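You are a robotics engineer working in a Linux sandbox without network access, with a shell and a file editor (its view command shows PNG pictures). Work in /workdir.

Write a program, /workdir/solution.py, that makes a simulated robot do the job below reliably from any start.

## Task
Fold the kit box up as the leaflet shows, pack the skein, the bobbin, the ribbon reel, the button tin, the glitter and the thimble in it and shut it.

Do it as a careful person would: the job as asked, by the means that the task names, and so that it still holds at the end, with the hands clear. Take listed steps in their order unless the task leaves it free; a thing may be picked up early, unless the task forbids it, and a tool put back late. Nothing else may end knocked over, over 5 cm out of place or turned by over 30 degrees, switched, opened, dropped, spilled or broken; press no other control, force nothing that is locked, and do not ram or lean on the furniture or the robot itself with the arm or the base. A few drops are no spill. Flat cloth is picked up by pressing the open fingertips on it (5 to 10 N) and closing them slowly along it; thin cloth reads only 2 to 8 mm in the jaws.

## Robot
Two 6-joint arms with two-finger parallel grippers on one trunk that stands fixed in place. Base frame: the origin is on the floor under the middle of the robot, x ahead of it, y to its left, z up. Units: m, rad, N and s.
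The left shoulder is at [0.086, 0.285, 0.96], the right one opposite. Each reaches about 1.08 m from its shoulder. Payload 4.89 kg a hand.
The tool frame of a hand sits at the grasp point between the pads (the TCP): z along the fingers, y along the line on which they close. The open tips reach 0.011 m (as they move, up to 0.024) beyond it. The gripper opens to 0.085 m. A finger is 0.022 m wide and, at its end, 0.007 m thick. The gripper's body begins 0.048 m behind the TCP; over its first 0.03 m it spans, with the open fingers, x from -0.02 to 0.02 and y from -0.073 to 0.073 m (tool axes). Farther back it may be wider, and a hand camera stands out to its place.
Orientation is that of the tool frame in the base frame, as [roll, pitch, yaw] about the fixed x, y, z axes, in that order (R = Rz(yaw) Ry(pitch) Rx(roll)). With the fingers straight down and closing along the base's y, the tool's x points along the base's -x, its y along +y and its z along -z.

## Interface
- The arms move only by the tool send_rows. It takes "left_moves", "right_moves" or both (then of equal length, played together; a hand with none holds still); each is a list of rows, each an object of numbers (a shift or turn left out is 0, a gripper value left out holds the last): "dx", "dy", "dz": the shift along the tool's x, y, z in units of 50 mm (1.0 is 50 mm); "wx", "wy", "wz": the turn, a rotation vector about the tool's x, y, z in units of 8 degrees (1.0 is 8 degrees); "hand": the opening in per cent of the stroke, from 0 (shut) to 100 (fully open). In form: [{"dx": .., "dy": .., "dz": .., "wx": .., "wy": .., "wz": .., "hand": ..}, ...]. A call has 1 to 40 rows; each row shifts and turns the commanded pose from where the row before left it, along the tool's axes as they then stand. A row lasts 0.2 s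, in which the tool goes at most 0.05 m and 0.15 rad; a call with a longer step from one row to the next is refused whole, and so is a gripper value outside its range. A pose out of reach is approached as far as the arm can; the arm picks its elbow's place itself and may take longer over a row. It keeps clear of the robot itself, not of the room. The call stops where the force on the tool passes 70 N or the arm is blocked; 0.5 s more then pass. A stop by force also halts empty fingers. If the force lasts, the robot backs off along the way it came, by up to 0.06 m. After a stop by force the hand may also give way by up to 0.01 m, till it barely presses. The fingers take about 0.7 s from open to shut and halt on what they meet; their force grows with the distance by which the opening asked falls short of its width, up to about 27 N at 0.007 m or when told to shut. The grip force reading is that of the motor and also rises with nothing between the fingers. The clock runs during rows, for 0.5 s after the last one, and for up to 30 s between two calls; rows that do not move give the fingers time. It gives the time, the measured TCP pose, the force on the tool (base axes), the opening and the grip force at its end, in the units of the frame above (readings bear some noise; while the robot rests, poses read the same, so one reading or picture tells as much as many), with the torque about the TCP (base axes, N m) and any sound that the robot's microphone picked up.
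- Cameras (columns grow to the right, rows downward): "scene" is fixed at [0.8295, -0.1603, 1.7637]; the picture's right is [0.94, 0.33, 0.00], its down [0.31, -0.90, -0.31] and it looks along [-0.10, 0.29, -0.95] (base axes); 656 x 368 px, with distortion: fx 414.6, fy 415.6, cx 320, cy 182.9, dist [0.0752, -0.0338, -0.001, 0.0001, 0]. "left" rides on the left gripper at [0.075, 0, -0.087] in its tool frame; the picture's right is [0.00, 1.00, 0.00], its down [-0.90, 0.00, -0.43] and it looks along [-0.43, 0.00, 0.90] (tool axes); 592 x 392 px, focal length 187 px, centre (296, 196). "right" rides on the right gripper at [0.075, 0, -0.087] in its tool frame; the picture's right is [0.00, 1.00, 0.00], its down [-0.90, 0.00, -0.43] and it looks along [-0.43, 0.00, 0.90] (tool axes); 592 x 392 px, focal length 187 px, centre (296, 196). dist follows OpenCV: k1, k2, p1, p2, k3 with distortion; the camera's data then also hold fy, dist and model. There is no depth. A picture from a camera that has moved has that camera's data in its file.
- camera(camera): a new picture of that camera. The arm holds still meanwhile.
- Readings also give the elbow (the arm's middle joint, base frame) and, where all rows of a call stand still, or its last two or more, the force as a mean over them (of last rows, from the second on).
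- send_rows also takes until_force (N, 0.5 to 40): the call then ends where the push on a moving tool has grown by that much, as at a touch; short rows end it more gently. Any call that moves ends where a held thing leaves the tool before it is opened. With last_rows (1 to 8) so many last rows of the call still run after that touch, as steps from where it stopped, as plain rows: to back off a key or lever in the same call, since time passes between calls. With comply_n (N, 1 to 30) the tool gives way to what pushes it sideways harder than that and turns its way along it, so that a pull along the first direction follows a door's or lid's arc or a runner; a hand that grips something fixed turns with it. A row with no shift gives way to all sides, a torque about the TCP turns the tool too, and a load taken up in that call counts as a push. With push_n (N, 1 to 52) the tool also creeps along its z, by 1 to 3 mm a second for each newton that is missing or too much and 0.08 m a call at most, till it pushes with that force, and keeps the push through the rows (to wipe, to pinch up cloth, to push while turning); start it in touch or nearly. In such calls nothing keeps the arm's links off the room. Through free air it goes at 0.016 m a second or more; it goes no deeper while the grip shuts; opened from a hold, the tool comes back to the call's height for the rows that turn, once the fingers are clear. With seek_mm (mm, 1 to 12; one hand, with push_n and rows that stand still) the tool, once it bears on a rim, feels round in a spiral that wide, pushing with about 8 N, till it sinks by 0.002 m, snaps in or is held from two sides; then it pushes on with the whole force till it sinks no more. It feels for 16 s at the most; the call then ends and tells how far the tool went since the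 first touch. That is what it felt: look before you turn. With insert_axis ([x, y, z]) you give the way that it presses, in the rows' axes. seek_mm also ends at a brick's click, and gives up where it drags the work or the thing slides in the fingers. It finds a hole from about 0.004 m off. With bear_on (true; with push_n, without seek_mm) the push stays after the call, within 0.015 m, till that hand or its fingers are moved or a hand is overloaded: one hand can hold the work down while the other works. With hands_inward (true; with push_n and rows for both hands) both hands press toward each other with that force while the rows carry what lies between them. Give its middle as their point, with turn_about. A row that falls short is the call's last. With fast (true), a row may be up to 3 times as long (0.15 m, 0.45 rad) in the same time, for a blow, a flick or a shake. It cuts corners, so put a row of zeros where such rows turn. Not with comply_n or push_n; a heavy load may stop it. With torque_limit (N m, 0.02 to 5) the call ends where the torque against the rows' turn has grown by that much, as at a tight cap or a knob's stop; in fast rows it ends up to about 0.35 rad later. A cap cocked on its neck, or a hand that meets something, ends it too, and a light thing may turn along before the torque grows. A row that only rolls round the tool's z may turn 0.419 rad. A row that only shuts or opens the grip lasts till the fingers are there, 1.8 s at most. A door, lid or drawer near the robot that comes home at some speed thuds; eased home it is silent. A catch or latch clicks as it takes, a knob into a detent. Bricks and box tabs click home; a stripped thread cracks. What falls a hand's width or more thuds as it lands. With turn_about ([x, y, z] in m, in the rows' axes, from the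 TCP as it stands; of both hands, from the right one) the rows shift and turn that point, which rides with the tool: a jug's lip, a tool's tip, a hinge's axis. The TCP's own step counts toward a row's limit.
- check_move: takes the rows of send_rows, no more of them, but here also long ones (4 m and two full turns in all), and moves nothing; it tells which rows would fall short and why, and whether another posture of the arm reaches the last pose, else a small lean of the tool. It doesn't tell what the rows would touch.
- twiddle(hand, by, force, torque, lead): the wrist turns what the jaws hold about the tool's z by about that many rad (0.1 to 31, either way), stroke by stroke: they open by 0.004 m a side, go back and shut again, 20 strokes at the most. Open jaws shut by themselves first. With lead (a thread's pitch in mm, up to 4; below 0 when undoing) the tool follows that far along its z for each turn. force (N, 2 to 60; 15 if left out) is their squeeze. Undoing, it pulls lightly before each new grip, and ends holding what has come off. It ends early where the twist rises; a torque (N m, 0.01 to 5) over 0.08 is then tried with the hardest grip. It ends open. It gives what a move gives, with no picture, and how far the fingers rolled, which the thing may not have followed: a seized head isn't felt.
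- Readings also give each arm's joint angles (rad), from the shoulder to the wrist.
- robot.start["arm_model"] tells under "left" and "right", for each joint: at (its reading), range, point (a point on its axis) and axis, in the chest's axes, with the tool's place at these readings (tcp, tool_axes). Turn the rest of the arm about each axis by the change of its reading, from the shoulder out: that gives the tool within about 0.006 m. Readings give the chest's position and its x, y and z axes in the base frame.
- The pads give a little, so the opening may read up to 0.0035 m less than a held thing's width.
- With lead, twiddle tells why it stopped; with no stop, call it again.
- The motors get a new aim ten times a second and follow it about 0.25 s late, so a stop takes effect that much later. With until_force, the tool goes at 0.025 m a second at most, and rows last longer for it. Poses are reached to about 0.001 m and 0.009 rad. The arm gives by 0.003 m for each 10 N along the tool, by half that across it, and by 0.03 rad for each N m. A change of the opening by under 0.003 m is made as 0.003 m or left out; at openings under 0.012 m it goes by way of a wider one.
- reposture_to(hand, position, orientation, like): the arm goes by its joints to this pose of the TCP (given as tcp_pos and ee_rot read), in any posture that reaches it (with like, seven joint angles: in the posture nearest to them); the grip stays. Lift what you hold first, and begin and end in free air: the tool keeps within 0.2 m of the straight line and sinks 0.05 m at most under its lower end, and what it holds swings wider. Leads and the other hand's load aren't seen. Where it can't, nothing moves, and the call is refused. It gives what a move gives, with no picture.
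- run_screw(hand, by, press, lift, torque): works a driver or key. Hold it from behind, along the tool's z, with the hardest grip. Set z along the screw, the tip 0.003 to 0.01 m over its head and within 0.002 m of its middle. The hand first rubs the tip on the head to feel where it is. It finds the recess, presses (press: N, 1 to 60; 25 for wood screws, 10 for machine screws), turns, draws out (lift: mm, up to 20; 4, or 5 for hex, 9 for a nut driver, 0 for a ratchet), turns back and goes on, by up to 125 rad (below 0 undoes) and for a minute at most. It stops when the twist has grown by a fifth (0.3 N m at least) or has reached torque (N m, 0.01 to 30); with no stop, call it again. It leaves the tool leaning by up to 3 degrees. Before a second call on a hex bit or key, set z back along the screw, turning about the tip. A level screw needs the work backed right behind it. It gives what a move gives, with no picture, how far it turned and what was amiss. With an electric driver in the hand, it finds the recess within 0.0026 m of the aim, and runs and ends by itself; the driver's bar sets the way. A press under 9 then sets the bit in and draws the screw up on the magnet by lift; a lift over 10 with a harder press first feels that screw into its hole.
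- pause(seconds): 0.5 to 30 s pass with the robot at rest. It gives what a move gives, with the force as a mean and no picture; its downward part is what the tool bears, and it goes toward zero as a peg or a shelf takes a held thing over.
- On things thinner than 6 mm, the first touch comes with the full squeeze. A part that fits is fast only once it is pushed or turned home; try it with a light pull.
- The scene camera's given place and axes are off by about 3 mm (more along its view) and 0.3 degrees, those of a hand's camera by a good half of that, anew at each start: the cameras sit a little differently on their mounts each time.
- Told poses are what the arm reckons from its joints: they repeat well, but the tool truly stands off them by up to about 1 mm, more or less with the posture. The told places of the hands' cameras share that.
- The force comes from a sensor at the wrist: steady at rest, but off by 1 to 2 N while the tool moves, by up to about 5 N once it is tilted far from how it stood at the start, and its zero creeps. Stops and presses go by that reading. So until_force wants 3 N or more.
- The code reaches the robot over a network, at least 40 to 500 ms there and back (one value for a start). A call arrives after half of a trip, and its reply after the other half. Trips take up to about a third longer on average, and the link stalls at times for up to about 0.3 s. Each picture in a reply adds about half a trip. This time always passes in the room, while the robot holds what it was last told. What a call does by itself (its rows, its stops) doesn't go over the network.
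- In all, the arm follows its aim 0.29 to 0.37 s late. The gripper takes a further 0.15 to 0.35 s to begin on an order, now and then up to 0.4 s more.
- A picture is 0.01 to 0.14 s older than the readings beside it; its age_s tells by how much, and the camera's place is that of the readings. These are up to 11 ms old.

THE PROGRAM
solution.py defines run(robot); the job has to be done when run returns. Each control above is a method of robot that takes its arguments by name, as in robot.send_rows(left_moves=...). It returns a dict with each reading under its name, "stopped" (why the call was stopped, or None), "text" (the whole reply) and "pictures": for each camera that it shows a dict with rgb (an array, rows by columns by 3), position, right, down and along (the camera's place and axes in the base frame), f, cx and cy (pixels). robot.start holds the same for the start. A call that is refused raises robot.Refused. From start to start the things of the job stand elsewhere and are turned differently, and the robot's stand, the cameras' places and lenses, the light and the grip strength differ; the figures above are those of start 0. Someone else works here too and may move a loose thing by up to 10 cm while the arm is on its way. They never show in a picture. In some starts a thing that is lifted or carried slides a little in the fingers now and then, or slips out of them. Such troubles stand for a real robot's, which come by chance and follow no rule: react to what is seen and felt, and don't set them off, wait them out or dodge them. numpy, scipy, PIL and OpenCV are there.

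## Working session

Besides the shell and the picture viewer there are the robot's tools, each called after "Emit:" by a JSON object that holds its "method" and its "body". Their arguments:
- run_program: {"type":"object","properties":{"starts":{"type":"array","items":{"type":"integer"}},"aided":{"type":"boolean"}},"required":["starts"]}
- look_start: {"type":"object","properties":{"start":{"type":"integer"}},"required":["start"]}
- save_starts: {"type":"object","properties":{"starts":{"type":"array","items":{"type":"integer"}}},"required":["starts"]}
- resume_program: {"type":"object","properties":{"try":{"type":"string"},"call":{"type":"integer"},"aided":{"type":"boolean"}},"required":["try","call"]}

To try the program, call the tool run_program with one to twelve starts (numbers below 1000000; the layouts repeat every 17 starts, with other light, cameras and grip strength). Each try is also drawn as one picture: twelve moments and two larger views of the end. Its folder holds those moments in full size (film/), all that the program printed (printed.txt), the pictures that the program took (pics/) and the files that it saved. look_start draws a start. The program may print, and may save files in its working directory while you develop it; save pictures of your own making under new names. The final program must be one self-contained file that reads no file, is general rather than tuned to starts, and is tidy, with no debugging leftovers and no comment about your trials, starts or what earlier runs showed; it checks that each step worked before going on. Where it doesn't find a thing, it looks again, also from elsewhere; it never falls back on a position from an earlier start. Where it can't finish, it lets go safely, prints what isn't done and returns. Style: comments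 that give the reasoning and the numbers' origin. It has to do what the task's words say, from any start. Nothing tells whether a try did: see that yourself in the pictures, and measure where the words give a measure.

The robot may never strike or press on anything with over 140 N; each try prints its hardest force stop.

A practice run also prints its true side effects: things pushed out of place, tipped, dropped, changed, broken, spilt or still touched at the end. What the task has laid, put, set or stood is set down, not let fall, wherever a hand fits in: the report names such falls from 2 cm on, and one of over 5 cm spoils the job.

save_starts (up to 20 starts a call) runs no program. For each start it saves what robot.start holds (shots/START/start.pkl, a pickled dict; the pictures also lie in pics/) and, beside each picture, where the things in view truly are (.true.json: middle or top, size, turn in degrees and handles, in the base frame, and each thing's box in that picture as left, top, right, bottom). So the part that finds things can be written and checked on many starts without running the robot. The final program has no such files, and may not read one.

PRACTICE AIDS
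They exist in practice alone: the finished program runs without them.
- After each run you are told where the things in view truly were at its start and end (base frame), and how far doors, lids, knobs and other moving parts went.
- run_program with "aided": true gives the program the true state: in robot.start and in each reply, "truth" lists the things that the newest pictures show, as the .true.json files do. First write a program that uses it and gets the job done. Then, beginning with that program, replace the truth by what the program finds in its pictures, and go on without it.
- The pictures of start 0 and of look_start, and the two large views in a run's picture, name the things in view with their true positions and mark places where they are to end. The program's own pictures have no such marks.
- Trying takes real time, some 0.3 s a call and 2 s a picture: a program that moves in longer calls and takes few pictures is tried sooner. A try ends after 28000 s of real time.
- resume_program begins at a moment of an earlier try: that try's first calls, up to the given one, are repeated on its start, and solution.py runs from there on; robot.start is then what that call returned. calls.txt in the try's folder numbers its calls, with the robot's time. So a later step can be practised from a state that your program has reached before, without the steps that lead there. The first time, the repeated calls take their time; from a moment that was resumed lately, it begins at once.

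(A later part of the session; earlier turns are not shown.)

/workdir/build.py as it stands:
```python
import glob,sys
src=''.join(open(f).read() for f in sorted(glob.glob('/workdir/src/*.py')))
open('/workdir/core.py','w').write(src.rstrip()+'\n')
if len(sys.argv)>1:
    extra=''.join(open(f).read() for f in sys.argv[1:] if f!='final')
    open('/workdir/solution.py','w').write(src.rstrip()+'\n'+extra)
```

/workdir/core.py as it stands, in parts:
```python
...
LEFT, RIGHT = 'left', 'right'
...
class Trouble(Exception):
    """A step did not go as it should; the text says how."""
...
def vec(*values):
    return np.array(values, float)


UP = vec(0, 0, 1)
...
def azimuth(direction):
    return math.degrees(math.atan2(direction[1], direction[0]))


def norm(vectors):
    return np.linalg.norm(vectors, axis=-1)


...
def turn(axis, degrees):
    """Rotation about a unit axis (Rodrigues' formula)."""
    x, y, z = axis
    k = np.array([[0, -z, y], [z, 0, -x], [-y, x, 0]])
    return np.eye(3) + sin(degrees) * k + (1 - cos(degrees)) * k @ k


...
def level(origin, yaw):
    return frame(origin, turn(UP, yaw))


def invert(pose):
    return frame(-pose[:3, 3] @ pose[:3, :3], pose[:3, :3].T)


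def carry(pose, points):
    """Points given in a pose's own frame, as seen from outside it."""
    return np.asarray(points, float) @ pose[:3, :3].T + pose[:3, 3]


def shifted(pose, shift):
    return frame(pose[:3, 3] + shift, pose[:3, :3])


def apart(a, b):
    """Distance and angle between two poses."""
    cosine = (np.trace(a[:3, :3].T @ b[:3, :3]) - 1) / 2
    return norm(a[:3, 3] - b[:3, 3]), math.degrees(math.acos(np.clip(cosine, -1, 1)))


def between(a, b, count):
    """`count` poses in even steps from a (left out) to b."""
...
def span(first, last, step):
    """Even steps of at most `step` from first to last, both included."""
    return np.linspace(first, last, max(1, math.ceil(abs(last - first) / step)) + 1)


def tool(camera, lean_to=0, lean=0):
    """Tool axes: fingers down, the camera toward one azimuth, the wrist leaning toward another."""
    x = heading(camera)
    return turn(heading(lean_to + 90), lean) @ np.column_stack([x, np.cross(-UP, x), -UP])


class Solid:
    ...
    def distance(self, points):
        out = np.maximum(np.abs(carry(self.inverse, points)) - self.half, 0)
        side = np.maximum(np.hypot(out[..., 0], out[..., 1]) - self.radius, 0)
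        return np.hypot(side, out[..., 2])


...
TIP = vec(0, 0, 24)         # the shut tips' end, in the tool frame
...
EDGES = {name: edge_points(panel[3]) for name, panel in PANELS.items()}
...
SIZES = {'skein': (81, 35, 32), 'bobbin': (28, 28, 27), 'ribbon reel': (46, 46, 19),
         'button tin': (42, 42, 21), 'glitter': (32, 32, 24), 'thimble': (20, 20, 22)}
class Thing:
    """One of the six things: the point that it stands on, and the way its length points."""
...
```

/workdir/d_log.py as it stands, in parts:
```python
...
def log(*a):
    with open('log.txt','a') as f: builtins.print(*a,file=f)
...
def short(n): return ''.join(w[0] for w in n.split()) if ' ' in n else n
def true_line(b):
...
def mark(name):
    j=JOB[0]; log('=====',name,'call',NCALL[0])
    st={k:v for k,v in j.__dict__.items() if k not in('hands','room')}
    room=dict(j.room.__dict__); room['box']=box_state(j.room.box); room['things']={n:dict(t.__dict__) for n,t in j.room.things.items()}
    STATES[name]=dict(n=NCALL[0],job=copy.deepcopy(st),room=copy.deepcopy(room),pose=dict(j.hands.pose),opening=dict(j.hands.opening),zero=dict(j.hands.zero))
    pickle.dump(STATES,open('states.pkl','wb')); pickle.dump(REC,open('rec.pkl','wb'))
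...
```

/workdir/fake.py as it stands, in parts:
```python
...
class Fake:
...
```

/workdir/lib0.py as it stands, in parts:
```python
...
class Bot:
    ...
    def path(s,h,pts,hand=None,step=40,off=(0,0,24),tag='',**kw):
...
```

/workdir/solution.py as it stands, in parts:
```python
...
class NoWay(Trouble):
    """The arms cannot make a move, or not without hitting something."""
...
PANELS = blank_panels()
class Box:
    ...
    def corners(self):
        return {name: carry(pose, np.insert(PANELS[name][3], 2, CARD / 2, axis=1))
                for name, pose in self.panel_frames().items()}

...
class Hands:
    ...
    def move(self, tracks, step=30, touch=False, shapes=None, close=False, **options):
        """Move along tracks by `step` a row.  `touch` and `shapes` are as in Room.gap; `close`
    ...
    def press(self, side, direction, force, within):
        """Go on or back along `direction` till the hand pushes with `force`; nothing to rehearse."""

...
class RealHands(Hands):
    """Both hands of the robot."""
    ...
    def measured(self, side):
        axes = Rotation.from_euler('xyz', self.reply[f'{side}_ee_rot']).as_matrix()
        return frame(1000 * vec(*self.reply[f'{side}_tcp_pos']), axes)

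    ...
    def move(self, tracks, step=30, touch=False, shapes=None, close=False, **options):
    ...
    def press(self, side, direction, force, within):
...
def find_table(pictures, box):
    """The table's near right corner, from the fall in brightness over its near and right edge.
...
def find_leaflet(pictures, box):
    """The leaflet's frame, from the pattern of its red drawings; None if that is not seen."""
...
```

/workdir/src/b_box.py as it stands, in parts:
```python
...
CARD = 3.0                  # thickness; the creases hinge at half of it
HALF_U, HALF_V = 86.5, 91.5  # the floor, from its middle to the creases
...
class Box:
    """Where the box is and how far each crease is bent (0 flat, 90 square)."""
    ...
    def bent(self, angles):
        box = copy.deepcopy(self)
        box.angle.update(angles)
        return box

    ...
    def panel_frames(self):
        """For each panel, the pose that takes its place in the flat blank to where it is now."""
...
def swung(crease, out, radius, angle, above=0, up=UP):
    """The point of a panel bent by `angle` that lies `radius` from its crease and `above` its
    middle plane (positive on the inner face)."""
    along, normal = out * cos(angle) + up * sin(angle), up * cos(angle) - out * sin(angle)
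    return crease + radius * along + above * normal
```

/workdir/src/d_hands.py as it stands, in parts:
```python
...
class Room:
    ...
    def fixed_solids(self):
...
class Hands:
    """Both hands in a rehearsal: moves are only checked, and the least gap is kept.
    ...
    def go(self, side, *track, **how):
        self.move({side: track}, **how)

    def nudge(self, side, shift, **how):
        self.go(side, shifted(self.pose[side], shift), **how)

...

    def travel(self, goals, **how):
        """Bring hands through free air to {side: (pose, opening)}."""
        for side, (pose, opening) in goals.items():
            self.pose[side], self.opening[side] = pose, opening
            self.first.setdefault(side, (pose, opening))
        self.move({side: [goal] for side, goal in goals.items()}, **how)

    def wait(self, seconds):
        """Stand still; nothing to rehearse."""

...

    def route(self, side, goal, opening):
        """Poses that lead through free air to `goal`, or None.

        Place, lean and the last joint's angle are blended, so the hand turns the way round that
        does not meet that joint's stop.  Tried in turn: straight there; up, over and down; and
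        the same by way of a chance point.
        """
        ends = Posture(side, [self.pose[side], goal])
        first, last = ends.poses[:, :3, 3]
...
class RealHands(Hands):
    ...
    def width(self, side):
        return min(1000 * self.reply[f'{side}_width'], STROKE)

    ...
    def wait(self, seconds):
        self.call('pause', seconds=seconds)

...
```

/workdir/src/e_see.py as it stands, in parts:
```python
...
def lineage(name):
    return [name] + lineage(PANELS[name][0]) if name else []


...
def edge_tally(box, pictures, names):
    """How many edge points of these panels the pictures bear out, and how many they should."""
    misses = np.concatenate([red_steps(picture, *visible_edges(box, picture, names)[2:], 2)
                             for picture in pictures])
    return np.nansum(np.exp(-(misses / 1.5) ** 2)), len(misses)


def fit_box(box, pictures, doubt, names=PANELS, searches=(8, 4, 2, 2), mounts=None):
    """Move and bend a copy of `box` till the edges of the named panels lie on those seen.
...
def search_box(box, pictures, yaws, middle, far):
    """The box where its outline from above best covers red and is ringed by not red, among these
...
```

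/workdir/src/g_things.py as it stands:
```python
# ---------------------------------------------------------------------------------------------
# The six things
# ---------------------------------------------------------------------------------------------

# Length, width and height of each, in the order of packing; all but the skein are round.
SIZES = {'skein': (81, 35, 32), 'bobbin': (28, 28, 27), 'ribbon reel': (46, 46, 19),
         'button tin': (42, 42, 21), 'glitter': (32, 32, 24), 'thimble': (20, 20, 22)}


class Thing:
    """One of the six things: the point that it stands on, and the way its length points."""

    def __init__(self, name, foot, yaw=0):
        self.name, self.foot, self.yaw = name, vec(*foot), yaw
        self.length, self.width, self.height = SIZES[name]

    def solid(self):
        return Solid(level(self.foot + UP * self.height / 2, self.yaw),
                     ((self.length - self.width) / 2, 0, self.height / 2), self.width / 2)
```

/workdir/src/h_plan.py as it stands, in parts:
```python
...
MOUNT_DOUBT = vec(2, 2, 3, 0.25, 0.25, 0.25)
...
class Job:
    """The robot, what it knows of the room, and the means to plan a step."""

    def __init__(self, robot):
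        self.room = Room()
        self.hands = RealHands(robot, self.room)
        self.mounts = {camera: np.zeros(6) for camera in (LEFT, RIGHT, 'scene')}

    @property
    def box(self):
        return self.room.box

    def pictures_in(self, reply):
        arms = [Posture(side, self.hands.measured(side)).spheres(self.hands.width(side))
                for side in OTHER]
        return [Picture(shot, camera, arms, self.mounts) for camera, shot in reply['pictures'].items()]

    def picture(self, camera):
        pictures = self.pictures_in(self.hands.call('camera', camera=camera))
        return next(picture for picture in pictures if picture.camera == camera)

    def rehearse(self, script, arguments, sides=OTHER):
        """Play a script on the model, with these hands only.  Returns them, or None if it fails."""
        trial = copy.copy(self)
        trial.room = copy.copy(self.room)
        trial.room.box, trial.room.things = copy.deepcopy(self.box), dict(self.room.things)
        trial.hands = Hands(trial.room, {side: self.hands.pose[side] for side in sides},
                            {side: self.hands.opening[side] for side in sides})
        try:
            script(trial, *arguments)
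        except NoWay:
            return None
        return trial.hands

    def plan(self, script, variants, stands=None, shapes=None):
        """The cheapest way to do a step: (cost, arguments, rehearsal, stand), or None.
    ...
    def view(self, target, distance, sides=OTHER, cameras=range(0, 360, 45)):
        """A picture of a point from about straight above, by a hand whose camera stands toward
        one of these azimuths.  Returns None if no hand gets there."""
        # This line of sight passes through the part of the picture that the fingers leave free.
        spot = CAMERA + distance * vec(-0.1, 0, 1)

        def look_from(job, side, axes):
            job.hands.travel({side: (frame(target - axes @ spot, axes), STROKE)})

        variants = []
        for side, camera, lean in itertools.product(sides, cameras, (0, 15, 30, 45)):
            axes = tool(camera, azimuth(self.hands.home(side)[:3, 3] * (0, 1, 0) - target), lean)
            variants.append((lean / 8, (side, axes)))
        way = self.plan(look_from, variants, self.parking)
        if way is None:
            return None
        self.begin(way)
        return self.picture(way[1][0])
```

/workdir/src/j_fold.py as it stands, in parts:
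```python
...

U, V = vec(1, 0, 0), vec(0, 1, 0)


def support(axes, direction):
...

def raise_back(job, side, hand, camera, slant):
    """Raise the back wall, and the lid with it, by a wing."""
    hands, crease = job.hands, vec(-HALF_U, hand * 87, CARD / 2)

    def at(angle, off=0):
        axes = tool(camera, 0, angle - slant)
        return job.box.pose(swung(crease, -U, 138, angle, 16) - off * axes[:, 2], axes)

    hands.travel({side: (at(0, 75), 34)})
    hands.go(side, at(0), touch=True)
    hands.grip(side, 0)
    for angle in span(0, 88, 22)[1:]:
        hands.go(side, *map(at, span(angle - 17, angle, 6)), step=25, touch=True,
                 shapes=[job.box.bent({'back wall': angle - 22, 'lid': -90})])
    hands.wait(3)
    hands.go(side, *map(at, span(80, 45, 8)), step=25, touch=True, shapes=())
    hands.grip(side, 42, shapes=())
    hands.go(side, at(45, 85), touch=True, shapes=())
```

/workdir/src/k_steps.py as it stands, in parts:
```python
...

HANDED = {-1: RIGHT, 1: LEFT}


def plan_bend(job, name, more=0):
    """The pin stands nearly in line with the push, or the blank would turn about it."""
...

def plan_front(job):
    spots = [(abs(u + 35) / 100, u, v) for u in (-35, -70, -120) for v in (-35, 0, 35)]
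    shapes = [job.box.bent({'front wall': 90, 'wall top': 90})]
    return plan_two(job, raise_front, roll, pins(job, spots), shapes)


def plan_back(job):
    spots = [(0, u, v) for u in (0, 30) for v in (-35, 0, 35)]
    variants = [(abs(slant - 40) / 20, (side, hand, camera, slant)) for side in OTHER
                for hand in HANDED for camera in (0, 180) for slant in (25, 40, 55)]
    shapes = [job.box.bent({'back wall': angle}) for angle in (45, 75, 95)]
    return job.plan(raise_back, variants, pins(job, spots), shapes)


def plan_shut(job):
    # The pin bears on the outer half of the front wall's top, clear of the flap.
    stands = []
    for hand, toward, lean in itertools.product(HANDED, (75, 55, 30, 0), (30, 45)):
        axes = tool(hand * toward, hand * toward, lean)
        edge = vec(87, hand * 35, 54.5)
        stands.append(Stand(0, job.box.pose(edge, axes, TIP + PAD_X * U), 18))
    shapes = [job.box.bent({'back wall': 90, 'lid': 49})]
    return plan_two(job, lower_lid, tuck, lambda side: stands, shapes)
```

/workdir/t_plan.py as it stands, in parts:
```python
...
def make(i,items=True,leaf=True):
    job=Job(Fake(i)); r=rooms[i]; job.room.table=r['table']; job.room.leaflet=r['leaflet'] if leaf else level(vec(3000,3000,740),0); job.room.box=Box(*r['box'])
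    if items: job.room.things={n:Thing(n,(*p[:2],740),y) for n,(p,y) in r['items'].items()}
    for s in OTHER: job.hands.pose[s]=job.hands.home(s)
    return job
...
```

```bash
cd /workdir && python - <<'E'
s=open('src/j_fold.py').read()
a=s.index('def raise_back'); 
s=s[:a]+'''def raise_back(job, side, hand, camera, slant):
    """Raise the back wall, and the lid with it, by a wing.  The hand turns with the wing, from
    leaning back by `slant`.  The wall sinks to about 30 again, but its crease is made."""
    hands, crease = job.hands, vec(-HALF_U, hand * 87, CARD / 2)

    def at(angle, off=0):
        axes = tool(camera, 0, angle - slant)
        return job.box.pose(swung(crease, -U, 138, angle, 16) - off * axes[:, 2], axes)

    without_wing = [job.box.bent({f'{HANDED[hand]} wing': 0})]
    hands.travel({side: (at(0, 90), 34)})
    hands.go(side, at(0), touch=True, shapes=without_wing)
    hands.grip(side, 0, shapes=without_wing)
    hands.expect_hold(side, 1, 8)
    hands.go(side, *map(at, span(0, 88, 6)), step=25, touch=True, shapes=())
    hands.wait(3)
    hands.go(side, *map(at, span(80, 45, 8)), step=25, touch=True, shapes=())
    hands.grip(side, 42, shapes=())
    hands.go(side, at(45, 85), touch=True, shapes=())


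def drag(job, side, goal, hand, along, camera, lean):
    """Take the box by a side that stands, and slide it over the table to the frame `goal`."""
    hands, name = job.hands, f'{HANDED[hand]} side'
    axes = turn(U, hand * (job.box.angle[name] - 90)) @ tool(camera, 0, lean)
    grip = frame(swung(vec(along, hand * HALF_V, CARD / 2), hand * V, 24, job.box.angle[name])
                 - axes @ TIP, axes)
    start, how = job.box.frame, dict(touch=True, shapes=[job.box.bent({name: 0})])
    hands.travel({side: (shifted(start @ grip, 75 * UP), 34)})
    hands.go(side, start @ grip, **how)
    hands.grip(side, 0, shapes=how['shapes'])
    hands.expect_hold(side, 1, 8)
    far, angle = apart(start, goal)
    hands.go(side, *between(start, goal, math.ceil(max(far / 15, angle / 3, 1))) @ grip,
             touch=True, shapes=())
    job.box.origin, job.box.yaw = goal[:3, 3].copy(), azimuth(goal[:3, 0])
    hands.grip(side, 34, shapes=())
    hands.nudge(side, 75 * UP, touch=True, shapes=[job.box.bent({name: 0})])


'''
s=s.replace("U, V = vec(1, 0, 0), vec(0, 1, 0)\n","U, V = vec(1, 0, 0), vec(0, 1, 0)\nHANDED = {-1: RIGHT, 1: LEFT}\n")
open('src/j_fold.py','w').write(s)
s=open('src/k_steps.py').read()
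s=s.replace("HANDED = {-1: RIGHT, 1: LEFT}\n\n\n","")
s=s.replace("def plan_front(job):","def plan_front(job, name, more=0):").replace("def plan_back(job):","def plan_back(job, name, more=0):").replace("def plan_shut(job):","def plan_shut(job, name, more=0):")
s+='''def plan_drag(job, goal):
    variants = [(abs(along) / 60 + abs(lean) / 20, (side, goal, hand, along, camera, lean))
                for hand in HANDED if abs(job.box.angle[f'{HANDED[hand]} side'] - 90) < 25
                for side in OTHER for along in (-30, 0, 30) for camera in (0, 180)
                for lean in (0, -20, 20)]
    shapes = [job.box.moved(pose) for pose in between(job.box.frame, goal, 4)]
    return job.plan(drag, variants, job.parking, shapes)


# The folds in the leaflet's order: how each is planned, and the angles that it leaves.  Bending a
# side far over leaves its ears bent outward.
FOLDS = {f'{hand} side': (plan_bend, {f'{hand} side': 90, f'{hand} front ear': -40,
                                      f'{hand} back ear': -40}) for hand in (RIGHT, LEFT)}
FOLDS.update({f'{hand} {end} ear': (plan_ear, {f'{hand} {end} ear': 90})
              for end in ('front', 'back') for hand in (RIGHT, LEFT)})
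FOLDS.update({
    'front wall': (plan_front, {'front wall': 90, 'wall top': 88, 'inner wall': 92}),
    'right wing': (plan_bend, {'right wing': 90}),
    'left wing': (plan_bend, {'left wing': 90}),
    'flap': (plan_bend, {'flap': 70}),
    'back wall': (plan_back, {'back wall': 32, 'lid': 0}),
    'lid': (plan_shut, {'back wall': 90, 'lid': 90, 'flap': 90})})


# ---------------------------------------------------------------------------------------------
# Where the box is best worked on
# ---------------------------------------------------------------------------------------------

def forecast(job, pose, names):
    """The cost of these folds with the box at a pose; infinite if one cannot be done there."""
    trial, total = job.twin(), 0
    trial.room.box = job.box.moved(pose)
    states = {}
    for name in names:
        states[name], trial.room.box = trial.box, trial.box.bent(FOLDS[name][1])
    # The late folds are the most demanding, so they are asked first.
    for name in reversed(names):
        trial.room.box = states[name]
        way = FOLDS[name][0](trial, name)
        if way is None:
            return np.inf
        total += max(way[0] - 4, 0)     # up to 4 is what any fold may cost in a good place
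    return total


def free_places(job):
    """Level frames to which the box can be slid without sweeping anything or leaving the table."""
    box, room = job.box, job.room
    rim = np.vstack([carry(pose, np.insert(EDGES[name][0][::4], 2, 0, axis=1))
                     for name, pose in box.moved(np.eye(4)).panel_frames().items()
                     if name != 'wall top' and name != 'floor'])
    solids = room.fixed_solids() + [thing.solid() for thing in room.things.values() if not thing.packed]
    # What the pin bears on has to lie on the table: the floor, and the lid while it is flat.
    borne = [(u, v, 0) for u in ((-280, 65) if box.angle['back wall'] < 15 else (-65, 65))
             for v in (-70, 70)]

    def gaps(poses):
        points = rim @ poses[:, :3, :3].transpose(0, 2, 1) + poses[:, None, :3, 3]
        return np.array([solid.distance(points).min() for solid in solids])

    need = np.minimum(gaps(box.frame[None]) - 3, 15)
    for x, y, yaw in itertools.product(range(460, 760, 30), range(-200, 360, 25), range(-60, 61, 10)):
        pose = level(vec(x, y, room.top), yaw)
        far, angle = apart(box.frame, pose)
        if far < 260 and carry(invert(room.table) @ pose, borne)[:, :2].min() > 5:
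            way = between(box.frame, pose, math.ceil((far + 6 * angle) / 20) + 1)
            yield pose, lambda way=way: (gaps(way[-1:]) > need).all() and (gaps(way) > need).all()


def best_move(job, names, spots):
    """A planned drag to where these folds go well, or None if it is best to stay.  `spots` are
    (x, y, yaw) around which the arms have room for them."""
    def scaled(x, y, yaw):
        return vec(x / 50, y / 90, yaw / 20)

    best = (forecast(job, job.box.frame, names) - 2, None)
    if best[0] <= 0:
        return None
    places = list(free_places(job))
    points = np.array([scaled(*pose[:2, 3], azimuth(pose[:3, 0])) for pose, _ in places]).reshape(-1, 3)
    rank = np.min([norm(points - scaled(*spot)) for spot in spots], axis=0)
    rank += 0.3 * norm(points - scaled(*job.box.origin[:2], job.box.yaw))
    budget = 40
    while budget > 0 and best[0] > 1 and rank.min(initial=np.inf) < np.inf:
        i = rank.argmin()
        rank[i], (pose, is_free) = np.inf, places[i]
        if is_free():
            cost = forecast(job, pose, names)
            way = plan_drag(job, pose) if cost < best[0] else None
            best = (cost, way) if way else best
            # Try somewhere else next, and not for long once there is a place that will do.
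            rank += 1.5 * np.exp(-norm(points - points[i]) ** 2)
            budget -= 1 if best[0] == np.inf else 4
    return best[1]


'''
open('src/k_steps.py','w').write(s)
s=open('src/b_box.py').read()
s=s.replace('''    @property
    def frame(self):''','''    def moved(self, pose):
        box = Box(pose[:3, 3], azimuth(pose[:3, 0]))
        box.angle = dict(self.angle)
        return box

    @property
    def frame(self):''').replace('''        box = copy.deepcopy(self)
        box.angle.update(angles)
''','''        box = Box(self.origin, self.yaw)
        box.angle = {**self.angle, **angles}
''').replace('''        box = Box(pose[:3, 3], azimuth(pose[:3, 0]))
        box.angle = dict(self.angle)
        return box
''','''        return Box(pose[:3, 3], azimuth(pose[:3, 0])).bent(self.angle)
''')
open('src/b_box.py','w').write(s)
s=open('src/h_plan.py').read()
s=s.replace('''    def rehearse(self, script, arguments, sides=OTHER):
        """Play a script on the model, with these hands only.  Returns them, or None if it fails."""
        trial = copy.copy(self)
        trial.room = copy.copy(self.room)
        trial.room.box, trial.room.things = copy.deepcopy(self.box), dict(self.room.things)
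        trial.hands = Hands(trial.room, {side: self.hands.pose[side] for side in sides},
                            {side: self.hands.opening[side] for side in sides})
        try:
''','''    def twin(self, sides=OTHER):
        """A copy to rehearse with, that has these hands only."""
        twin = copy.copy(self)
        twin.room = copy.copy(self.room)
        twin.room.box, twin.room.things = self.box.bent({}), dict(self.room.things)
        twin.hands = Hands(twin.room, {side: self.hands.pose[side] for side in sides},
                           {side: self.hands.opening[side] for side in sides})
        return twin

    def rehearse(self, script, arguments, sides=OTHER):
        """Play a script on the model.  Returns the hands that played it, or None if it fails."""
        trial = self.twin(sides)
        try:
''')
open('src/h_plan.py','w').write(s)
s=open('src/d_hands.py').read()
s=s.replace('''    def route(self, side, goal, opening):''','''    def expect_hold(self, side, least, most):
        """Check that the jaws hold something of a width in this range; nothing to rehearse."""

    def route(self, side, goal, opening):''')
s=s.replace('''    def travel(self, goals, **how):
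        # One hand''','''    def expect_hold(self, side, least, most):
        if not least <= self.width(side) <= most:
            raise Trouble(f'the {side} jaws read {self.width(side):.0f} mm, not {least} to {most}')

    def travel(self, goals, **how):
        # One hand''')
open('src/d_hands.py','w').write(s)
s=open('src/g_things.py').read()
s=s.replace("SIZES[name]\n","SIZES[name]\n        self.packed = False\n")
open('src/g_things.py','w').write(s)
E
python build.py; cat > t_place.py <<'E'
from t_plan import make,rooms
from dev import *
import sys
A=list(FOLDS)
n=[0]; old=core.forecast
def fc(*a): n[0]+=1; return old(*a)
core.forecast=fc
def show(job,names,spots):
    t=time.time(); n[0]=0; c0=old(job,job.box.frame,names); w=best_move(job,names,spots)
    if w: job.room.box=job.box.moved(w[1][1])
    c=old(job,job.box.frame,names)
    for k in names: job.box.angle.update(FOLDS[k][1])
    return f"[{c0:.0f}"+(f"->{c:.0f} @{job.box.origin[0]:.0f},{job.box.origin[1]:.0f},{job.box.yaw:.0f} {w[1][0][0]}" if w else '')+f" n{n[0]} {time.time()-t:.0f}s]"
for i in map(int,sys.argv[1:]):
    job=make(i); w=plan_bend(job,'right side'); out=[f"{i} {job.box.origin[:2].round()} {job.box.yaw:.0f}",f"{w[0]:.0f}" if w else '--']
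    job.box.angle.update(FOLDS['right side'][1])
    out.append(show(job,A[1:7],[(600,100,0)])); out.append(show(job,A[7:11],[(670,100,10),(660,250,-35)]))
    job.room.things={}; out.append(show(job,A[11:],[(540,150,40),(640,0,-30)]))
    print(*out,flush=True)
E
export OMP_NUM_THREADS=1 OPENBLAS_NUM_THREADS=1; (python t_place.py 0 1 2 3 4 5 6 7 8 > tmp/s1.txt 2>&1 &  python t_place.py 9 10 11 12 13 14 15 16 > tmp/s2.txt 2>&1; wait); cat tmp/s1.txt tmp/s2.txt
```

```text
0 [626. 231.] 13 1 [inf->0 @580,100,0 l n2 8s] [0 n1 7s] [0 n1 0s]
1 [568. 358.] -4 1 [0 n1 6s] [inf->0 @670,250,-30 l n2 6s] [inf->0 @520,250,50 l n5 1s]
2 [621. 357.] 9 2 [inf->0 @610,225,0 l n2 4s] [0 n1 7s] [inf->0 @520,250,50 l n4 0s]
3 [580. 221.] 13 1 [inf->0 @610,100,0 l n2 8s] [0 n1 7s] [1 n1 0s]
4 [645. 358.] -4 2 [inf->0 @610,225,0 l n2 4s] [0 n1 7s] [inf->0 @520,250,50 l n4 0s]
5 [ 651. -152.] -37 1 [inf->0 @610,-100,-20 r n2 5s] [0 n1 8s] [0 n1 0s]
6 [659. 279.] -11 1 [inf->0 @610,150,0 l n2 8s] [0 n1 8s] [1 n1 0s]
7 [ 685. -117.] -31 1 [5->0 @610,-50,-10 r n2 10s] [0 n1 8s] [2 n1 0s]
8 [616. 268.] 1 1 [0 n1 5s] [inf->0 @670,200,-40 l n6 13s] [0 n1 0s]
9 [608. 242.] 1 1 [2 n1 6s] [inf->0 @670,125,0 l n2 6s] [inf->0 @550,150,40 l n2 0s]
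10 [ 677. -132.] -11 1 [0 n1 7s] [0 n1 8s] [8->0 @640,0,-30 r n2 0s]
11 [549. 365.] 11 1 [0 n1 6s] [inf->2 @640,300,-30 l n11 10s] [inf->0 @490,300,40 l n6 0s]
12 [639. 273.] 7 1 [inf->0 @580,225,0 l n2 6s] [0 n1 10s] [inf->0 @550,150,40 l n2 0s]
13 [ 631. -159.] -78 1 [inf->0 @610,-75,-10 r n2 5s] [0 n1 7s] [3->0 @640,0,-30 r n2 1s]
14 [650. 323.] -5 1 [0 n1 6s] [inf->0 @670,250,-30 l n2 6s] [inf->0 @580,250,50 l n5 1s]
15 [655. 314.] 7 1 [inf->0 @580,150,0 l n2 5s] [0 n1 8s] [0 n1 0s]
16 [617. 220.] 27 1 [0 n1 6s] [0 n1 8s] [1 n1 0s]
```

```bash
cd /workdir && cat >> src/e_see.py <<'E'
def locate(box, pictures, changed=()):
    """Fit a box that may have slid a little, and whose `changed` panels may stand at any angle.
    Returns it, and whether the pictures bear it out well enough to work by."""
    pose = dict(x=10, y=10, yaw=4)
    known = [name for name in PANELS if not set(lineage(name)) & set(changed)]
    box = fit_box(box, pictures, pose, known, (10, 5, 3))[0]
    for name in changed:
        def merit(angle):
            borne, expected = edge_tally(box.bent({name: angle}), pictures, [name])
            return borne - 0.3 * expected - abs(angle - box.angle[name]) / 100
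        box.angle[name] = max(span(-60 if 'ear' in name else 0, 135, 3), key=merit)
    doubt = {name: 6 if name in changed else 2.5 for name in PANELS
             if name in changed or box.angle[name]}
    box, left = fit_box(box, pictures, {**pose, **doubt}, searches=(3, 2, 2))
    tallies = [edge_tally(box, pictures, names) for names in [PANELS, *([name] for name in changed)]]
    sure = (all(borne > max(0.45 * expected, 5) for borne, expected in tallies)
            and max(left['x'], left['y'], 3 * left['yaw'], *(left[name] / 3 for name in changed)) < 1)
    return box, sure


E
cat > src/i_look.py <<'E'
# ---------------------------------------------------------------------------------------------
# Looking
# ---------------------------------------------------------------------------------------------

def survey(job):
    """Find the blank, the table and the leaflet, and learn how the cameras sit on their mounts."""
    hands, room = job.hands, job.room
    pictures = job.pictures_in(hands.reply)
    hands.move({side: [shifted(pose, UP * max(5, room.top + 330 - pose[2, 3]))]
                for side, pose in hands.pose.items()}, step=45)
    box = search_box(Box((0, 0, room.top), 0), pictures, range(-180, 180, 4), vec(600, 100), 560)
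    room.box = box = fit_box(box, pictures, dict(x=20, y=20, z=20, yaw=5), mounts=MOUNT_DOUBT)[0]
    room.table = find_table(pictures, box)
    for camera in (0, 90, -90, 180):
        room.leaflet = find_leaflet(pictures, box)
        if room.leaflet is not None:
            break
        pictures += job.view(carry(box.frame, (0, 100, 0)), 430, cameras=[box.yaw + camera])
    else:
        raise Trouble('the leaflet was not found, so the arms cannot keep clear of it')
    # Two pictures with the camera on opposite sides tell its mount's error from the blank's place.
    for side, camera in ((LEFT, -90), (LEFT, 90), (RIGHT, 90), (RIGHT, -90)):
        pictures += job.view(carry(box.frame, (-30, 0, 0)), 260, [side],
                             [box.yaw + camera + more for more in (0, -25, 25)])
    room.box = fit_box(box, pictures, dict(x=5, y=5, z=5, yaw=1), mounts=MOUNT_DOUBT)[0]
    room.top = job.box.origin[2] = feel_top(job)
    for mount in job.mounts.values():
        mount[:] = 0
    room.box = fit_box(job.box, pictures, dict(x=5, y=5, yaw=1), mounts=MOUNT_DOUBT)[0]
    borne, expected = edge_tally(job.box, pictures, PANELS)
    if borne < 0.5 * expected:
        raise Trouble('the flat blank was not found')
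    room.table[2, 3] = room.leaflet[2, 3] = room.top
    return pictures


def feel_top(job):
    """The table's height, from a touch on the blank."""
    def touch(job, side, camera):
        job.hands.travel({side: (job.box.pose(vec(-30, 0, 90), tool(camera)), 0)})
        job.hands.nudge(side, -75 * UP, touch=True)
        job.hands.nudge(side, -25 * UP if job.hands.live else 0, step=2.5, until_force=4, touch=True)

    way = job.plan(touch, [(0, (side, camera)) for side in OTHER for camera in range(0, 360, 90)],
                   job.parking)
    if way is None:
        raise NoWay('the blank is out of reach')
    job.begin(way)
    touch(job, *way[1])
    side = way[1][0]
    if not job.hands.reply['stopped']:
        raise Trouble('the table was not felt where it was seen')
    height = carry(job.hands.measured(side), TIP)[2] - CARD
    job.hands.nudge(side, 90 * UP)
    return height


def look(job, changed=()):
    """Find the box anew, and the angles of the `changed` panels: first from where the hands are,
    then from right above, and at last by a search all round."""
    pictures = [job.picture(side) for side in OTHER]
    target = np.mean([job.box.corners()[name].mean(0) for name in ('floor', *changed)], axis=0)
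    for attempt in range(5):
        box, sure = locate(job.box, pictures, changed)
        if not sure and attempt > 1:
            box = search_box(job.box, pictures, job.box.yaw + span(-60, 60, 3), job.box.origin, 160)
            box, sure = locate(box, pictures, changed)
        if sure:
            job.room.box = box
            return
        if attempt == 1:
            pictures.append(job.picture('scene'))
        cameras = job.box.yaw + 135 * attempt + vec(-45, 0, 45) if attempt else range(0, 360, 45)
        pictures += job.view(target, 260 + 30 * attempt, cameras=cameras)
    raise Trouble('the box was not seen well enough')


E
cat > src/m_job.py <<'E'
# ---------------------------------------------------------------------------------------------
# The job
# ---------------------------------------------------------------------------------------------

def retreat(job):
    """After trouble: let go of the card, and lift both hands clear of it."""
    hands = job.hands
    for side in sorted(OTHER, key=lambda side: -hands.pose[side][2, 3]):
        try:
            hands.pose[side] = hands.measured(side)
            if 1.5 < hands.width(side) < 12:
                hands.grip(side, 30)
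            rise = job.room.top + 125 - carry(hands.pose[side], TIP)[2]
            if rise > 0:
                hands.nudge(side, rise * UP, step=15)
        except Trouble as trouble:
            print(f'Could not lift the {side} hand: {trouble}')


def prepare(job, plan):
    """Plan a step and bring the hands to its start; again if the box proves to be elsewhere."""
    for _ in range(4):
        way, planned = plan(), job.box.frame
        if way is None:
            raise NoWay('the arms have no way to do it')
        job.begin(way)
        look(job)
        far, angle = apart(planned, job.box.frame)
        if far < 6 and angle < 2:
            job.begin(way)
            return way
    raise Trouble('the box does not stay put')


def fold(job, name, more):
    """One try at a fold, with the other hand pinning the box."""
    hands = job.hands
    _, arguments, _, stand = prepare(job, lambda: FOLDS[name][0](job, name, more))
    pinning = OTHER[arguments[0]]
    hands.go(pinning, shifted(stand.pose, 6 * UP))
    hands.nudge(pinning, -(4 + stand.force / hands.STIFFNESS) * UP, step=9)
    hands.press(pinning, -UP, stand.force, 8)
    first, second = SCRIPTS[FOLDS[name][0]]
    first(job, *arguments)
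    hands.go(pinning, shifted(stand.pose, 4 * UP), stand.above, step=20)
    if second:
        second(job, *arguments)


SCRIPTS = {plan_bend: (bend, None), plan_ear: (bend_ear, None), plan_front: (raise_front, roll),
           plan_back: (raise_back, None), plan_shut: (lower_lid, tuck)}


def make_room(job, names, spots):
    """Slide the box to where these folds can be done, unless they can be done where it is."""
    way = best_move(job, names, spots)
    if way is not None:
        goal = way[1][1]
        way = prepare(job, lambda: plan_drag(job, goal))
        drag(job, *way[1])
        look(job)


E
python - <<'E'
s=open('/workdir/src/h_plan.py').read()
s=s.replace("one of these azimuths.  Returns None if no hand gets there.","one of these azimuths.  It comes in a list, which is empty if no hand gets there.")
s=s.replace('''            return None
        self.begin(way)
        return self.picture(way[1][0])''','''            return []
        self.begin(way)
        return [self.picture(way[1][0])]''')
open('/workdir/src/h_plan.py','w').write(s)
s=open('/workdir/d_log.py').read()
s+='''
NAMES=list(SIZES)
def est_line(b):
    return f"est@{b.origin.round(1)} {b.yaw:.1f} "+' '.join(f"{short(n)}={a:.0f}" for n,a in b.angle.items() if abs(a)>1)
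_locate=locate
def locate(box,pictures,changed=()):
    b,sure=_locate(box,pictures,changed)
    log('    locate',len(pictures),sure,[f'{x:.0f}/{y}' for x,y in [edge_tally(b,pictures,n) for n in [PANELS,*([n] for n in changed)]]],est_line(b),'|',true_line(b))
    return b,sure
_begin=Job.begin
def begin(self,way):
    log('    begin %.1f'%way[0],[a if not isinstance(a,np.ndarray) else '' for a in way[1]],'least %.0f'%way[2].least,(carry(invert(self.box.frame),carry(way[3].pose,TIP)).round(),(way[3].pose[:3,2]@self.box.frame[:3,:3]).round(2).tolist()) if way[3] and way[3].force else '')
    _begin(self,way)
Job.begin=begin
def true_things(job):
    for n in NAMES:
        if n in TRUTH: job.room.things[n]=Thing(n,(*1000*vec(*TRUTH[n]['centre'][:2]),job.room.top),TRUTH[n]['yaw'])
'''
open('/workdir/d_log.py','w').write(s)
E
cat > d_x.py <<'E'
@guarded
def run(robot):
    job=Job(robot); JOB[0]=job; room=job.room
    survey(job); log('top',room.top,job.mounts,est_line(job.box))
    for p in ((640,180,0),(790,200,0)):
        job.view(carry(room.table,p),260); true_things(job)
    mark('survey'); A=list(FOLDS)
    for name in A[:11]:
        if name=='left side': make_room(job,A[1:7],[(600,100,0)]); mark('moved1')
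        if name=='right wing': make_room(job,A[7:11],[(670,100,10),(660,250,-35)]); mark('moved2')
        fold(job,name,0)
        job.box.angle.update(FOLDS[name][1])
        look(job,list(FOLDS[name][1]))
        mark(name)
E
python build.py d_log.py d_x.py; cd tmp; cat > f.py <<'E'
import sys; sys.path.insert(0,'/workdir')
import solution as S, fake, numpy as np
S.look=lambda *a:None
S.feel_top=lambda j:740
S.edge_tally=lambda *a:(1,1)
S.RealHands.press=lambda *a:None
S.RealHands.expect_hold=lambda *a:None
fb=S.fit_box; S.fit_box=lambda b,p,*a,**k: fb(b,p[:3],*a,**k)
r=fake.Fake(int(sys.argv[1])); S.run(r); print(r.n,r.pics,r.r['time_s'])
E
rm -f log.txt; time python f.py 0; grep -E "begin|====" log.txt | cut -c1-170
```

```text
130 6 341.2
    begin 0.4 ['left', ''] least 85 
    begin 0.4 ['left', ''] least 85 
    begin 1.8 ['right', ''] least 85 
    begin 1.5 ['right', ''] least 85 
    begin 2.1 ['left', ''] least 85 
    begin 2.0 ['left', ''] least 85 
===== survey call 16
    begin 0.8 ['right', 'right side', 0, 0, 0, 0] least 79 (array([-0., 35.,  7.]), [0.19, -0.32, -0.93])
    begin 0.8 ['right', 'right side', 0, 0, 0, 0] least 79 (array([-0., 35.,  7.]), [0.19, -0.32, -0.93])
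===== right side call 28
    begin 0.2 ['right', '', -1, 0, 0, 0] least 52 
    begin 0.2 ['right', '', -1, 0, 0, 0] least 52 
===== moved1 call 34
    begin 0.3 ['left', 'left side', 0, 0, 0, 0] least 64 (array([  0., -34.,   7.]), [0.0, 0.37, -0.93])
    begin 0.3 ['left', 'left side', 0, 0, 0, 0] least 64 (array([  0., -34.,   7.]), [0.0, 0.37, -0.93])
===== left side call 46
    begin 0.2 ['right', 'right front ear', 270, 0] least 39 (array([-30.,  20.,   7.]), [-0.0, -0.37, -0.93])
    begin 0.2 ['right', 'right front ear', 270, 0] least 39 (array([-30.,  20.,   7.]), [-0.0, -0.37, -0.93])
===== right front ear call 54
    begin 0.3 ['left', 'left front ear', 90, 0] least 39 (array([-30., -20.,   7.]), [0.0, 0.37, -0.93])
    begin 0.3 ['left', 'left front ear', 90, 0] least 39 (array([-30., -20.,   7.]), [0.0, 0.37, -0.93])
===== left front ear call 62
    begin 0.2 ['right', 'right back ear', 270, 0] least 39 (array([30., 20.,  7.]), [-0.0, -0.37, -0.93])
    begin 0.2 ['right', 'right back ear', 270, 0] least 39 (array([30., 20.,  7.]), [-0.0, -0.37, -0.93])
===== right back ear call 70
    begin 0.3 ['left', 'left back ear', 90, 0] least 39 (array([ 30., -20.,   7.]), [0.0, 0.37, -0.93])
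    begin 0.3 ['left', 'left back ear', 90, 0] least 39 (array([ 30., -20.,   7.]), [0.0, 0.37, -0.93])
===== left back ear call 78
    begin 2.9 ['left', -1] least 79 (array([-120.,  -35.,    7.]), [0.19, 0.32, -0.93])
    begin 2.9 ['left', -1] least 79 (array([-120.,  -35.,    7.]), [0.19, 0.32, -0.93])
===== front wall call 98
===== moved2 call 98
    begin 1.0 ['right', 'right wing', 0, 0, 0, 0] least 79 (array([-235.,   48.,    7.]), [-0.37, 0.0, -0.93])
    begin 1.0 ['right', 'right wing', 0, 0, 0, 0] least 79 (array([-235.,   48.,    7.]), [-0.37, 0.0, -0.93])
===== right wing call 110
    begin 0.4 ['left', 'left wing', 0, 0, 0, 0] least 79 (array([-235.,  -22.,    7.]), [0.0, 0.37, -0.93])
    begin 0.4 ['left', 'left wing', 0, 0, 0, 0] least 79 (array([-235.,  -22.,    7.]), [0.0, 0.37, -0.93])
===== left wing call 122
    begin 0.5 ['left', 'flap', 0, 0, 0, 0] least 43 (array([-205.,    0.,    7.]), [-0.19, 0.32, -0.93])
    begin 0.5 ['left', 'flap', 0, 0, 0, 0] least 43 (array([-205.,    0.,    7.]), [-0.19, 0.32, -0.93])
===== flap call 134
    begin 1.0 ['right', -1, 0, 40] least 41 (array([30., 35.,  7.]), [-0.37, 0.0, -0.93])
    begin 1.0 ['right', -1, 0, 40] least 41 (array([30., 35.,  7.]), [-0.37, 0.0, -0.93])
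===== back wall call 146
real	0m13.140s
user	0m13.133s
sys	0m0.404s
```

Emit:
{"method": "run_program", "body": {"starts": [0,5,11], "aided": true}}

```text
start 0: the program ran to its end; ended at 361 s after 207 calls; force stops 0; side effects: none; picture: runs/036_start0/film.png
truly, at the start (base frame, m): kit box middle [0.626, 0.231, 0.741], turned 103.0 degrees; skein middle [1.079, 0.239, 0.756], turned -86.0 degrees; kit box inside top [0.625, 0.231, 0.743], turned 103.0 degrees; bobbin middle [0.88, 0.362, 0.753], turned 143.0 degrees; ribbon reel middle [1.035, 0.065, 0.749], turned 67.0 degrees; button tin middle [0.951, 0.15, 0.75], turned -91.0 degrees; glitter middle [0.825, 0.07, 0.752], turned -24.0 degrees; thimble middle [1.004, 0.141, 0.751], turned 42.0 degrees; leaflet middle [0.735, 0.502, 0.873], turned 2.0 degrees; kit box left back ear middle [0.544, 0.092, 0.741], turned to 0.0 degrees (shut 90.0, open 0.0); kit box right side middle [0.6, 0.345, 0.741], turned to 0.0 degrees (shut 90.0, open 0.0); kit box left lid wing middle [0.433, 0.077, 0.741], turned to 0.0 degrees (shut 90.0, open 0.0); kit box right front ear middle [0.71, 0.371, 0.741], turned to -0.0 degrees (shut 90.0, open 0.0); kit box right back ear middle [0.491, 0.32, 0.741], turned to 0.0 degrees (shut 90.0, open 0.0); kit box left side middle [0.653, 0.117, 0.741], turned to 0.0 degrees (shut 90.0, open 0.0); kit box front wall middle [0.736, 0.257, 0.741], turned to -0.0 degrees (shut 90.0, open 0.0)
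truly, at the end (base frame, m): kit box middle [0.583, 0.101, 0.742], turned 90.0 degrees; skein middle [1.079, 0.239, 0.756], turned -86.0 degrees; kit box inside top [0.581, 0.101, 0.743], turned 90.0 degrees; bobbin middle [0.88, 0.362, 0.753], turned 143.0 degrees; ribbon reel middle [1.035, 0.065, 0.749], turned 67.0 degrees; button tin middle [0.951, 0.15, 0.75], turned -91.0 degrees; glitter middle [0.825, 0.07, 0.752], turned -24.0 degrees; thimble middle [1.004, 0.141, 0.751], turned 42.0 degrees; kit box wall top middle [0.666, 0.101, 0.793], turned to 89.2 degrees (shut 90.0, open 0.0); kit box inner wall middle [0.662, 0.101, 0.767], turned to 90.0 degrees (shut 90.0, open 0.0); kit box front wall middle [0.67, 0.101, 0.767], turned to 89.4 degrees (shut 90.0, open 0.0); kit box left front ear middle [0.666, 0.039, 0.767], turned to 89.6 degrees (shut 90.0, open 0.0); kit box right front ear middle [0.666, 0.164, 0.767], turned to 89.6 degrees (shut 90.0, open 0.0); kit box left side middle [0.583, 0.009, 0.767], turned to 89.2 degrees (shut 90.0, open 0.0); kit box right side middle [0.582, 0.193, 0.767], turned to 89.2 degrees (shut 90.0, open 0.0); kit box right back ear middle [0.5, 0.164, 0.767], turned to 92.2 degrees (shut 90.0, open 0.0)
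truly, parts that move: kit box left back ear turns from 90 (shut) to 0 (open) degrees: 0 at the start, -71.7 to 160.5 on the way, 91.9 at the end; kit box right side turns from 90 (shut) to 0 (open) degrees: 0 at the start, 0 to 159.7 on the way, 89.2 at the end; kit box left lid wing turns from 90 (shut) to 0 (open) degrees: 0 at the start, 0 to 0.1 on the way, 0.1 at the end; kit box right front ear turns from 90 (shut) to 0 (open) degrees: -0 at the start, -74.5 to 159.6 on the way, 89.6 at the end; kit box right back ear turns from 90 (shut) to 0 (open) degrees: 0 at the start, -74.4 to 161.1 on the way, 92.2 at the end; kit box left side turns from 90 (shut) to 0 (open) degrees: 0 at the start, 0 to 158.8 on the way, 89.2 at the end; kit box front wall turns from 90 (shut) to 0 (open) degrees: -0 at the start, -0.1 to 90.6 on the way, 89.4 at the end; kit box wall top turns from 90 (shut) to 0 (open) degrees: -0 at the start, -0 to 89.2 on the way, 89.2 at the end
Traceback (most recent call last):
  File "solution.py", line 1847, in run
    try: f(robot)
         ~^^^^^^^
  File "solution.py", line 1881, in run
    look(job,list(FOLDS[name][1]))
    ~~~~^^^^^^^^^^^^^^^^^^^^^^^^^^
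  File "solution.py", line 1310, in look
    raise Trouble('the box was not seen well enough')
<run_path>.Trouble: the box was not seen well enough

start 5: the program ran to its end; ended at 407 s after 190 calls; force stops 0; side effects: none; picture: runs/036_start5/film.png
truly, at the start (base frame, m): kit box middle [0.651, -0.152, 0.741], turned 53.0 degrees; skein middle [0.952, -0.276, 0.756], turned -167.0 degrees; kit box inside top [0.649, -0.151, 0.743], turned 53.0 degrees; bobbin middle [0.868, -0.49, 0.753], turned 145.0 degrees; ribbon reel middle [0.824, -0.382, 0.749], turned -2.0 degrees; button tin middle [0.912, -0.537, 0.75], turned -153.0 degrees; glitter middle [0.934, -0.405, 0.752], turned -156.0 degrees; thimble middle [0.804, -0.539, 0.751], turned 51.0 degrees; kit box right back ear middle [0.632, 0.009, 0.741], turned to 0.0 degrees (shut 90.0, open 0.0); kit box right side middle [0.721, -0.058, 0.741], turned to 0.0 degrees (shut 90.0, open 0.0); kit box right lid wing middle [0.537, 0.067, 0.741], turned to 0.0 degrees (shut 90.0, open 0.0); kit box back wall middle [0.561, -0.085, 0.741], turned to -0.0 degrees (shut 90.0, open 0.0); leaflet middle [0.895, 0.031, 0.873], turned -51.0 degrees; kit box lid middle [0.476, -0.02, 0.741], turned to 0.0 degrees (shut 90.0, open 0.0); kit box right front ear middle [0.811, -0.126, 0.741], turned to -0.0 degrees (shut 90.0, open 0.0); kit box left back ear middle [0.491, -0.178, 0.741], turned to 0.0 degrees (shut 90.0, open 0.0)
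truly, at the end (base frame, m): kit box middle [0.612, -0.105, 0.742], turned 70.0 degrees; skein middle [0.952, -0.276, 0.756], turned -167.0 degrees; kit box inside top [0.61, -0.104, 0.743], turned 70.0 degrees; bobbin middle [0.868, -0.49, 0.753], turned 145.0 degrees; ribbon reel middle [0.824, -0.382, 0.749], turned -2.0 degrees; button tin middle [0.912, -0.537, 0.75], turned -153.0 degrees; glitter middle [0.934, -0.405, 0.752], turned -156.0 degrees; thimble middle [0.804, -0.539, 0.751], turned 51.0 degrees; kit box wall top middle [0.69, -0.133, 0.792], turned to 90.8 degrees (shut 90.0, open 0.0); kit box inner wall middle [0.687, -0.132, 0.767], turned to 88.4 degrees (shut 90.0, open 0.0); kit box front wall middle [0.693, -0.134, 0.767], turned to 89.4 degrees (shut 90.0, open 0.0); kit box right front ear middle [0.712, -0.074, 0.767], turned to 89.6 degrees (shut 90.0, open 0.0); kit box right side middle [0.643, -0.018, 0.767], turned to 89.3 degrees (shut 90.0, open 0.0); kit box left front ear middle [0.669, -0.192, 0.767], turned to 89.6 degrees (shut 90.0, open 0.0); kit box left side middle [0.58, -0.191, 0.767], turned to 89.3 degrees (shut 90.0, open 0.0); kit box right back ear middle [0.557, -0.017, 0.767], turned to 93.2 degrees (shut 90.0, open 0.0)
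truly, parts that move: kit box right back ear turns from 90 (shut) to 0 (open) degrees: 0 at the start, -72.7 to 161.4 on the way, 93.2 at the end; kit box right side turns from 90 (shut) to 0 (open) degrees: 0 at the start, 0 to 159.2 on the way, 89.3 at the end; kit box right lid wing turns from 90 (shut) to 0 (open) degrees: 0 at the start, 0 to 0.1 on the way, 0.1 at the end; kit box back wall turns from 90 (shut) to 0 (open) degrees: -0 at the start, -0.1 to 0.2 on the way, 0 at the end; kit box lid turns from 90 (shut) to 0 (open) degrees: 0 at the start, 0 to 0.6 on the way, 0.6 at the end; kit box right front ear turns from 90 (shut) to 0 (open) degrees: -0 at the start, -72.7 to 160.4 on the way, 89.6 at the end; kit box left back ear turns from 90 (shut) to 0 (open) degrees: 0 at the start, -75.2 to 162 on the way, 93.5 at the end; kit box left front ear turns from 90 (shut) to 0 (open) degrees: -0 at the start, -75.2 to 162.4 on the way, 89.6 at the end
Traceback (most recent call last):
  File "solution.py", line 1847, in run
    try: f(robot)
         ~^^^^^^^
  File "solution.py", line 1881, in run
    look(job,list(FOLDS[name][1]))
    ~~~~^^^^^^^^^^^^^^^^^^^^^^^^^^
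  File "solution.py", line 1310, in look
    raise Trouble('the box was not seen well enough')
<run_path>.Trouble: the box was not seen well enough

start 11: the program ran to its end; ended at 325 s after 182 calls; force stops 0; side effects: none; picture: runs/036_start11/film.png
truly, at the start (base frame, m): kit box middle [0.549, 0.365, 0.741], turned 101.0 degrees; skein middle [0.895, 0.345, 0.756], turned 115.0 degrees; kit box inside top [0.548, 0.364, 0.743], turned 101.0 degrees; bobbin middle [0.79, 0.295, 0.753], turned -52.0 degrees; ribbon reel middle [0.892, 0.237, 0.749], turned -12.0 degrees; button tin middle [0.799, 0.21, 0.75], turned -106.0 degrees; glitter middle [0.895, 0.527, 0.752], turned 159.0 degrees; thimble middle [0.915, 0.421, 0.751], turned -44.0 degrees; kit box right back ear middle [0.417, 0.457, 0.741], turned to 0.0 degrees (shut 90.0, open 0.0); kit box back wall middle [0.439, 0.343, 0.741], turned to -0.0 degrees (shut 90.0, open 0.0); kit box right side middle [0.526, 0.48, 0.741], turned to 0.0 degrees (shut 90.0, open 0.0); kit box right lid wing middle [0.31, 0.426, 0.741], turned to 0.0 degrees (shut 90.0, open 0.0); kit box lid middle [0.334, 0.322, 0.741], turned to 0.0 degrees (shut 90.0, open 0.0); kit box left back ear middle [0.463, 0.228, 0.741], turned to 0.0 degrees (shut 90.0, open 0.0); kit box right front ear middle [0.637, 0.502, 0.741], turned to -0.0 degrees (shut 90.0, open 0.0); kit box left side middle [0.572, 0.25, 0.741], turned to 0.0 degrees (shut 90.0, open 0.0)
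truly, at the end (base frame, m): kit box middle [0.557, 0.374, 0.741], turned 99.0 degrees; skein middle [0.895, 0.345, 0.756], turned 115.0 degrees; kit box inside top [0.555, 0.373, 0.743], turned 99.0 degrees; bobbin middle [0.79, 0.295, 0.753], turned -52.0 degrees; ribbon reel middle [0.892, 0.237, 0.749], turned -12.0 degrees; button tin middle [0.799, 0.21, 0.75], turned -106.0 degrees; glitter middle [0.895, 0.527, 0.752], turned 159.0 degrees; thimble middle [0.915, 0.421, 0.751], turned -44.0 degrees; kit box left front ear middle [0.649, 0.325, 0.767], turned to 89.2 degrees (shut 90.0, open 0.0); kit box inner wall middle [0.649, 0.388, 0.799], turned to 50.0 degrees (shut 90.0, open 0.0); kit box left side middle [0.571, 0.283, 0.767], turned to 90.0 degrees (shut 90.0, open 0.0); kit box front wall middle [0.658, 0.39, 0.762], turned to 51.7 degrees (shut 90.0, open 0.0); kit box right front ear middle [0.63, 0.448, 0.767], turned to 89.2 degrees (shut 90.0, open 0.0); kit box left back ear middle [0.485, 0.298, 0.767], turned to 92.0 degrees (shut 90.0, open 0.0); kit box right side middle [0.542, 0.464, 0.767], turned to 90.0 degrees (shut 90.0, open 0.0); kit box right back ear middle [0.466, 0.423, 0.767], turned to 92.7 degrees (shut 90.0, open 0.0)
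truly, parts that move: kit box right back ear turns from 90 (shut) to 0 (open) degrees: 0 at the start, -75.6 to 162.2 on the way, 92.7 at the end; kit box back wall turns from 90 (shut) to 0 (open) degrees: -0 at the start, -0.1 to 0.2 on the way, -0 at the end; kit box right side turns from 90 (shut) to 0 (open) degrees: 0 at the start, 0 to 160.1 on the way, 90 at the end; kit box right lid wing turns from 90 (shut) to 0 (open) degrees: 0 at the start, 0 to 0 on the way, 0 at the end; kit box lid turns from 90 (shut) to 0 (open) degrees: 0 at the start, -0.1 to 0.6 on the way, 0.6 at the end; kit box left back ear turns from 90 (shut) to 0 (open) degrees: 0 at the start, -71.3 to 161.3 on the way, 92 at the end; kit box right front ear turns from 90 (shut) to 0 (open) degrees: -0 at the start, -75.6 to 162.6 on the way, 89.2 at the end; kit box left side turns from 90 (shut) to 0 (open) degrees: 0 at the start, 0 to 158.7 on the way, 90 at the end
Traceback (most recent call last):
  File "solution.py", line 1847, in run
    try: f(robot)
         ~^^^^^^^
  File "solution.py", line 1881, in run
    look(job,list(FOLDS[name][1]))
    ~~~~^^^^^^^^^^^^^^^^^^^^^^^^^^
  File "solution.py", line 1310, in look
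    raise Trouble('the box was not seen well enough')
<run_path>.Trouble: the box was not seen well enough
```

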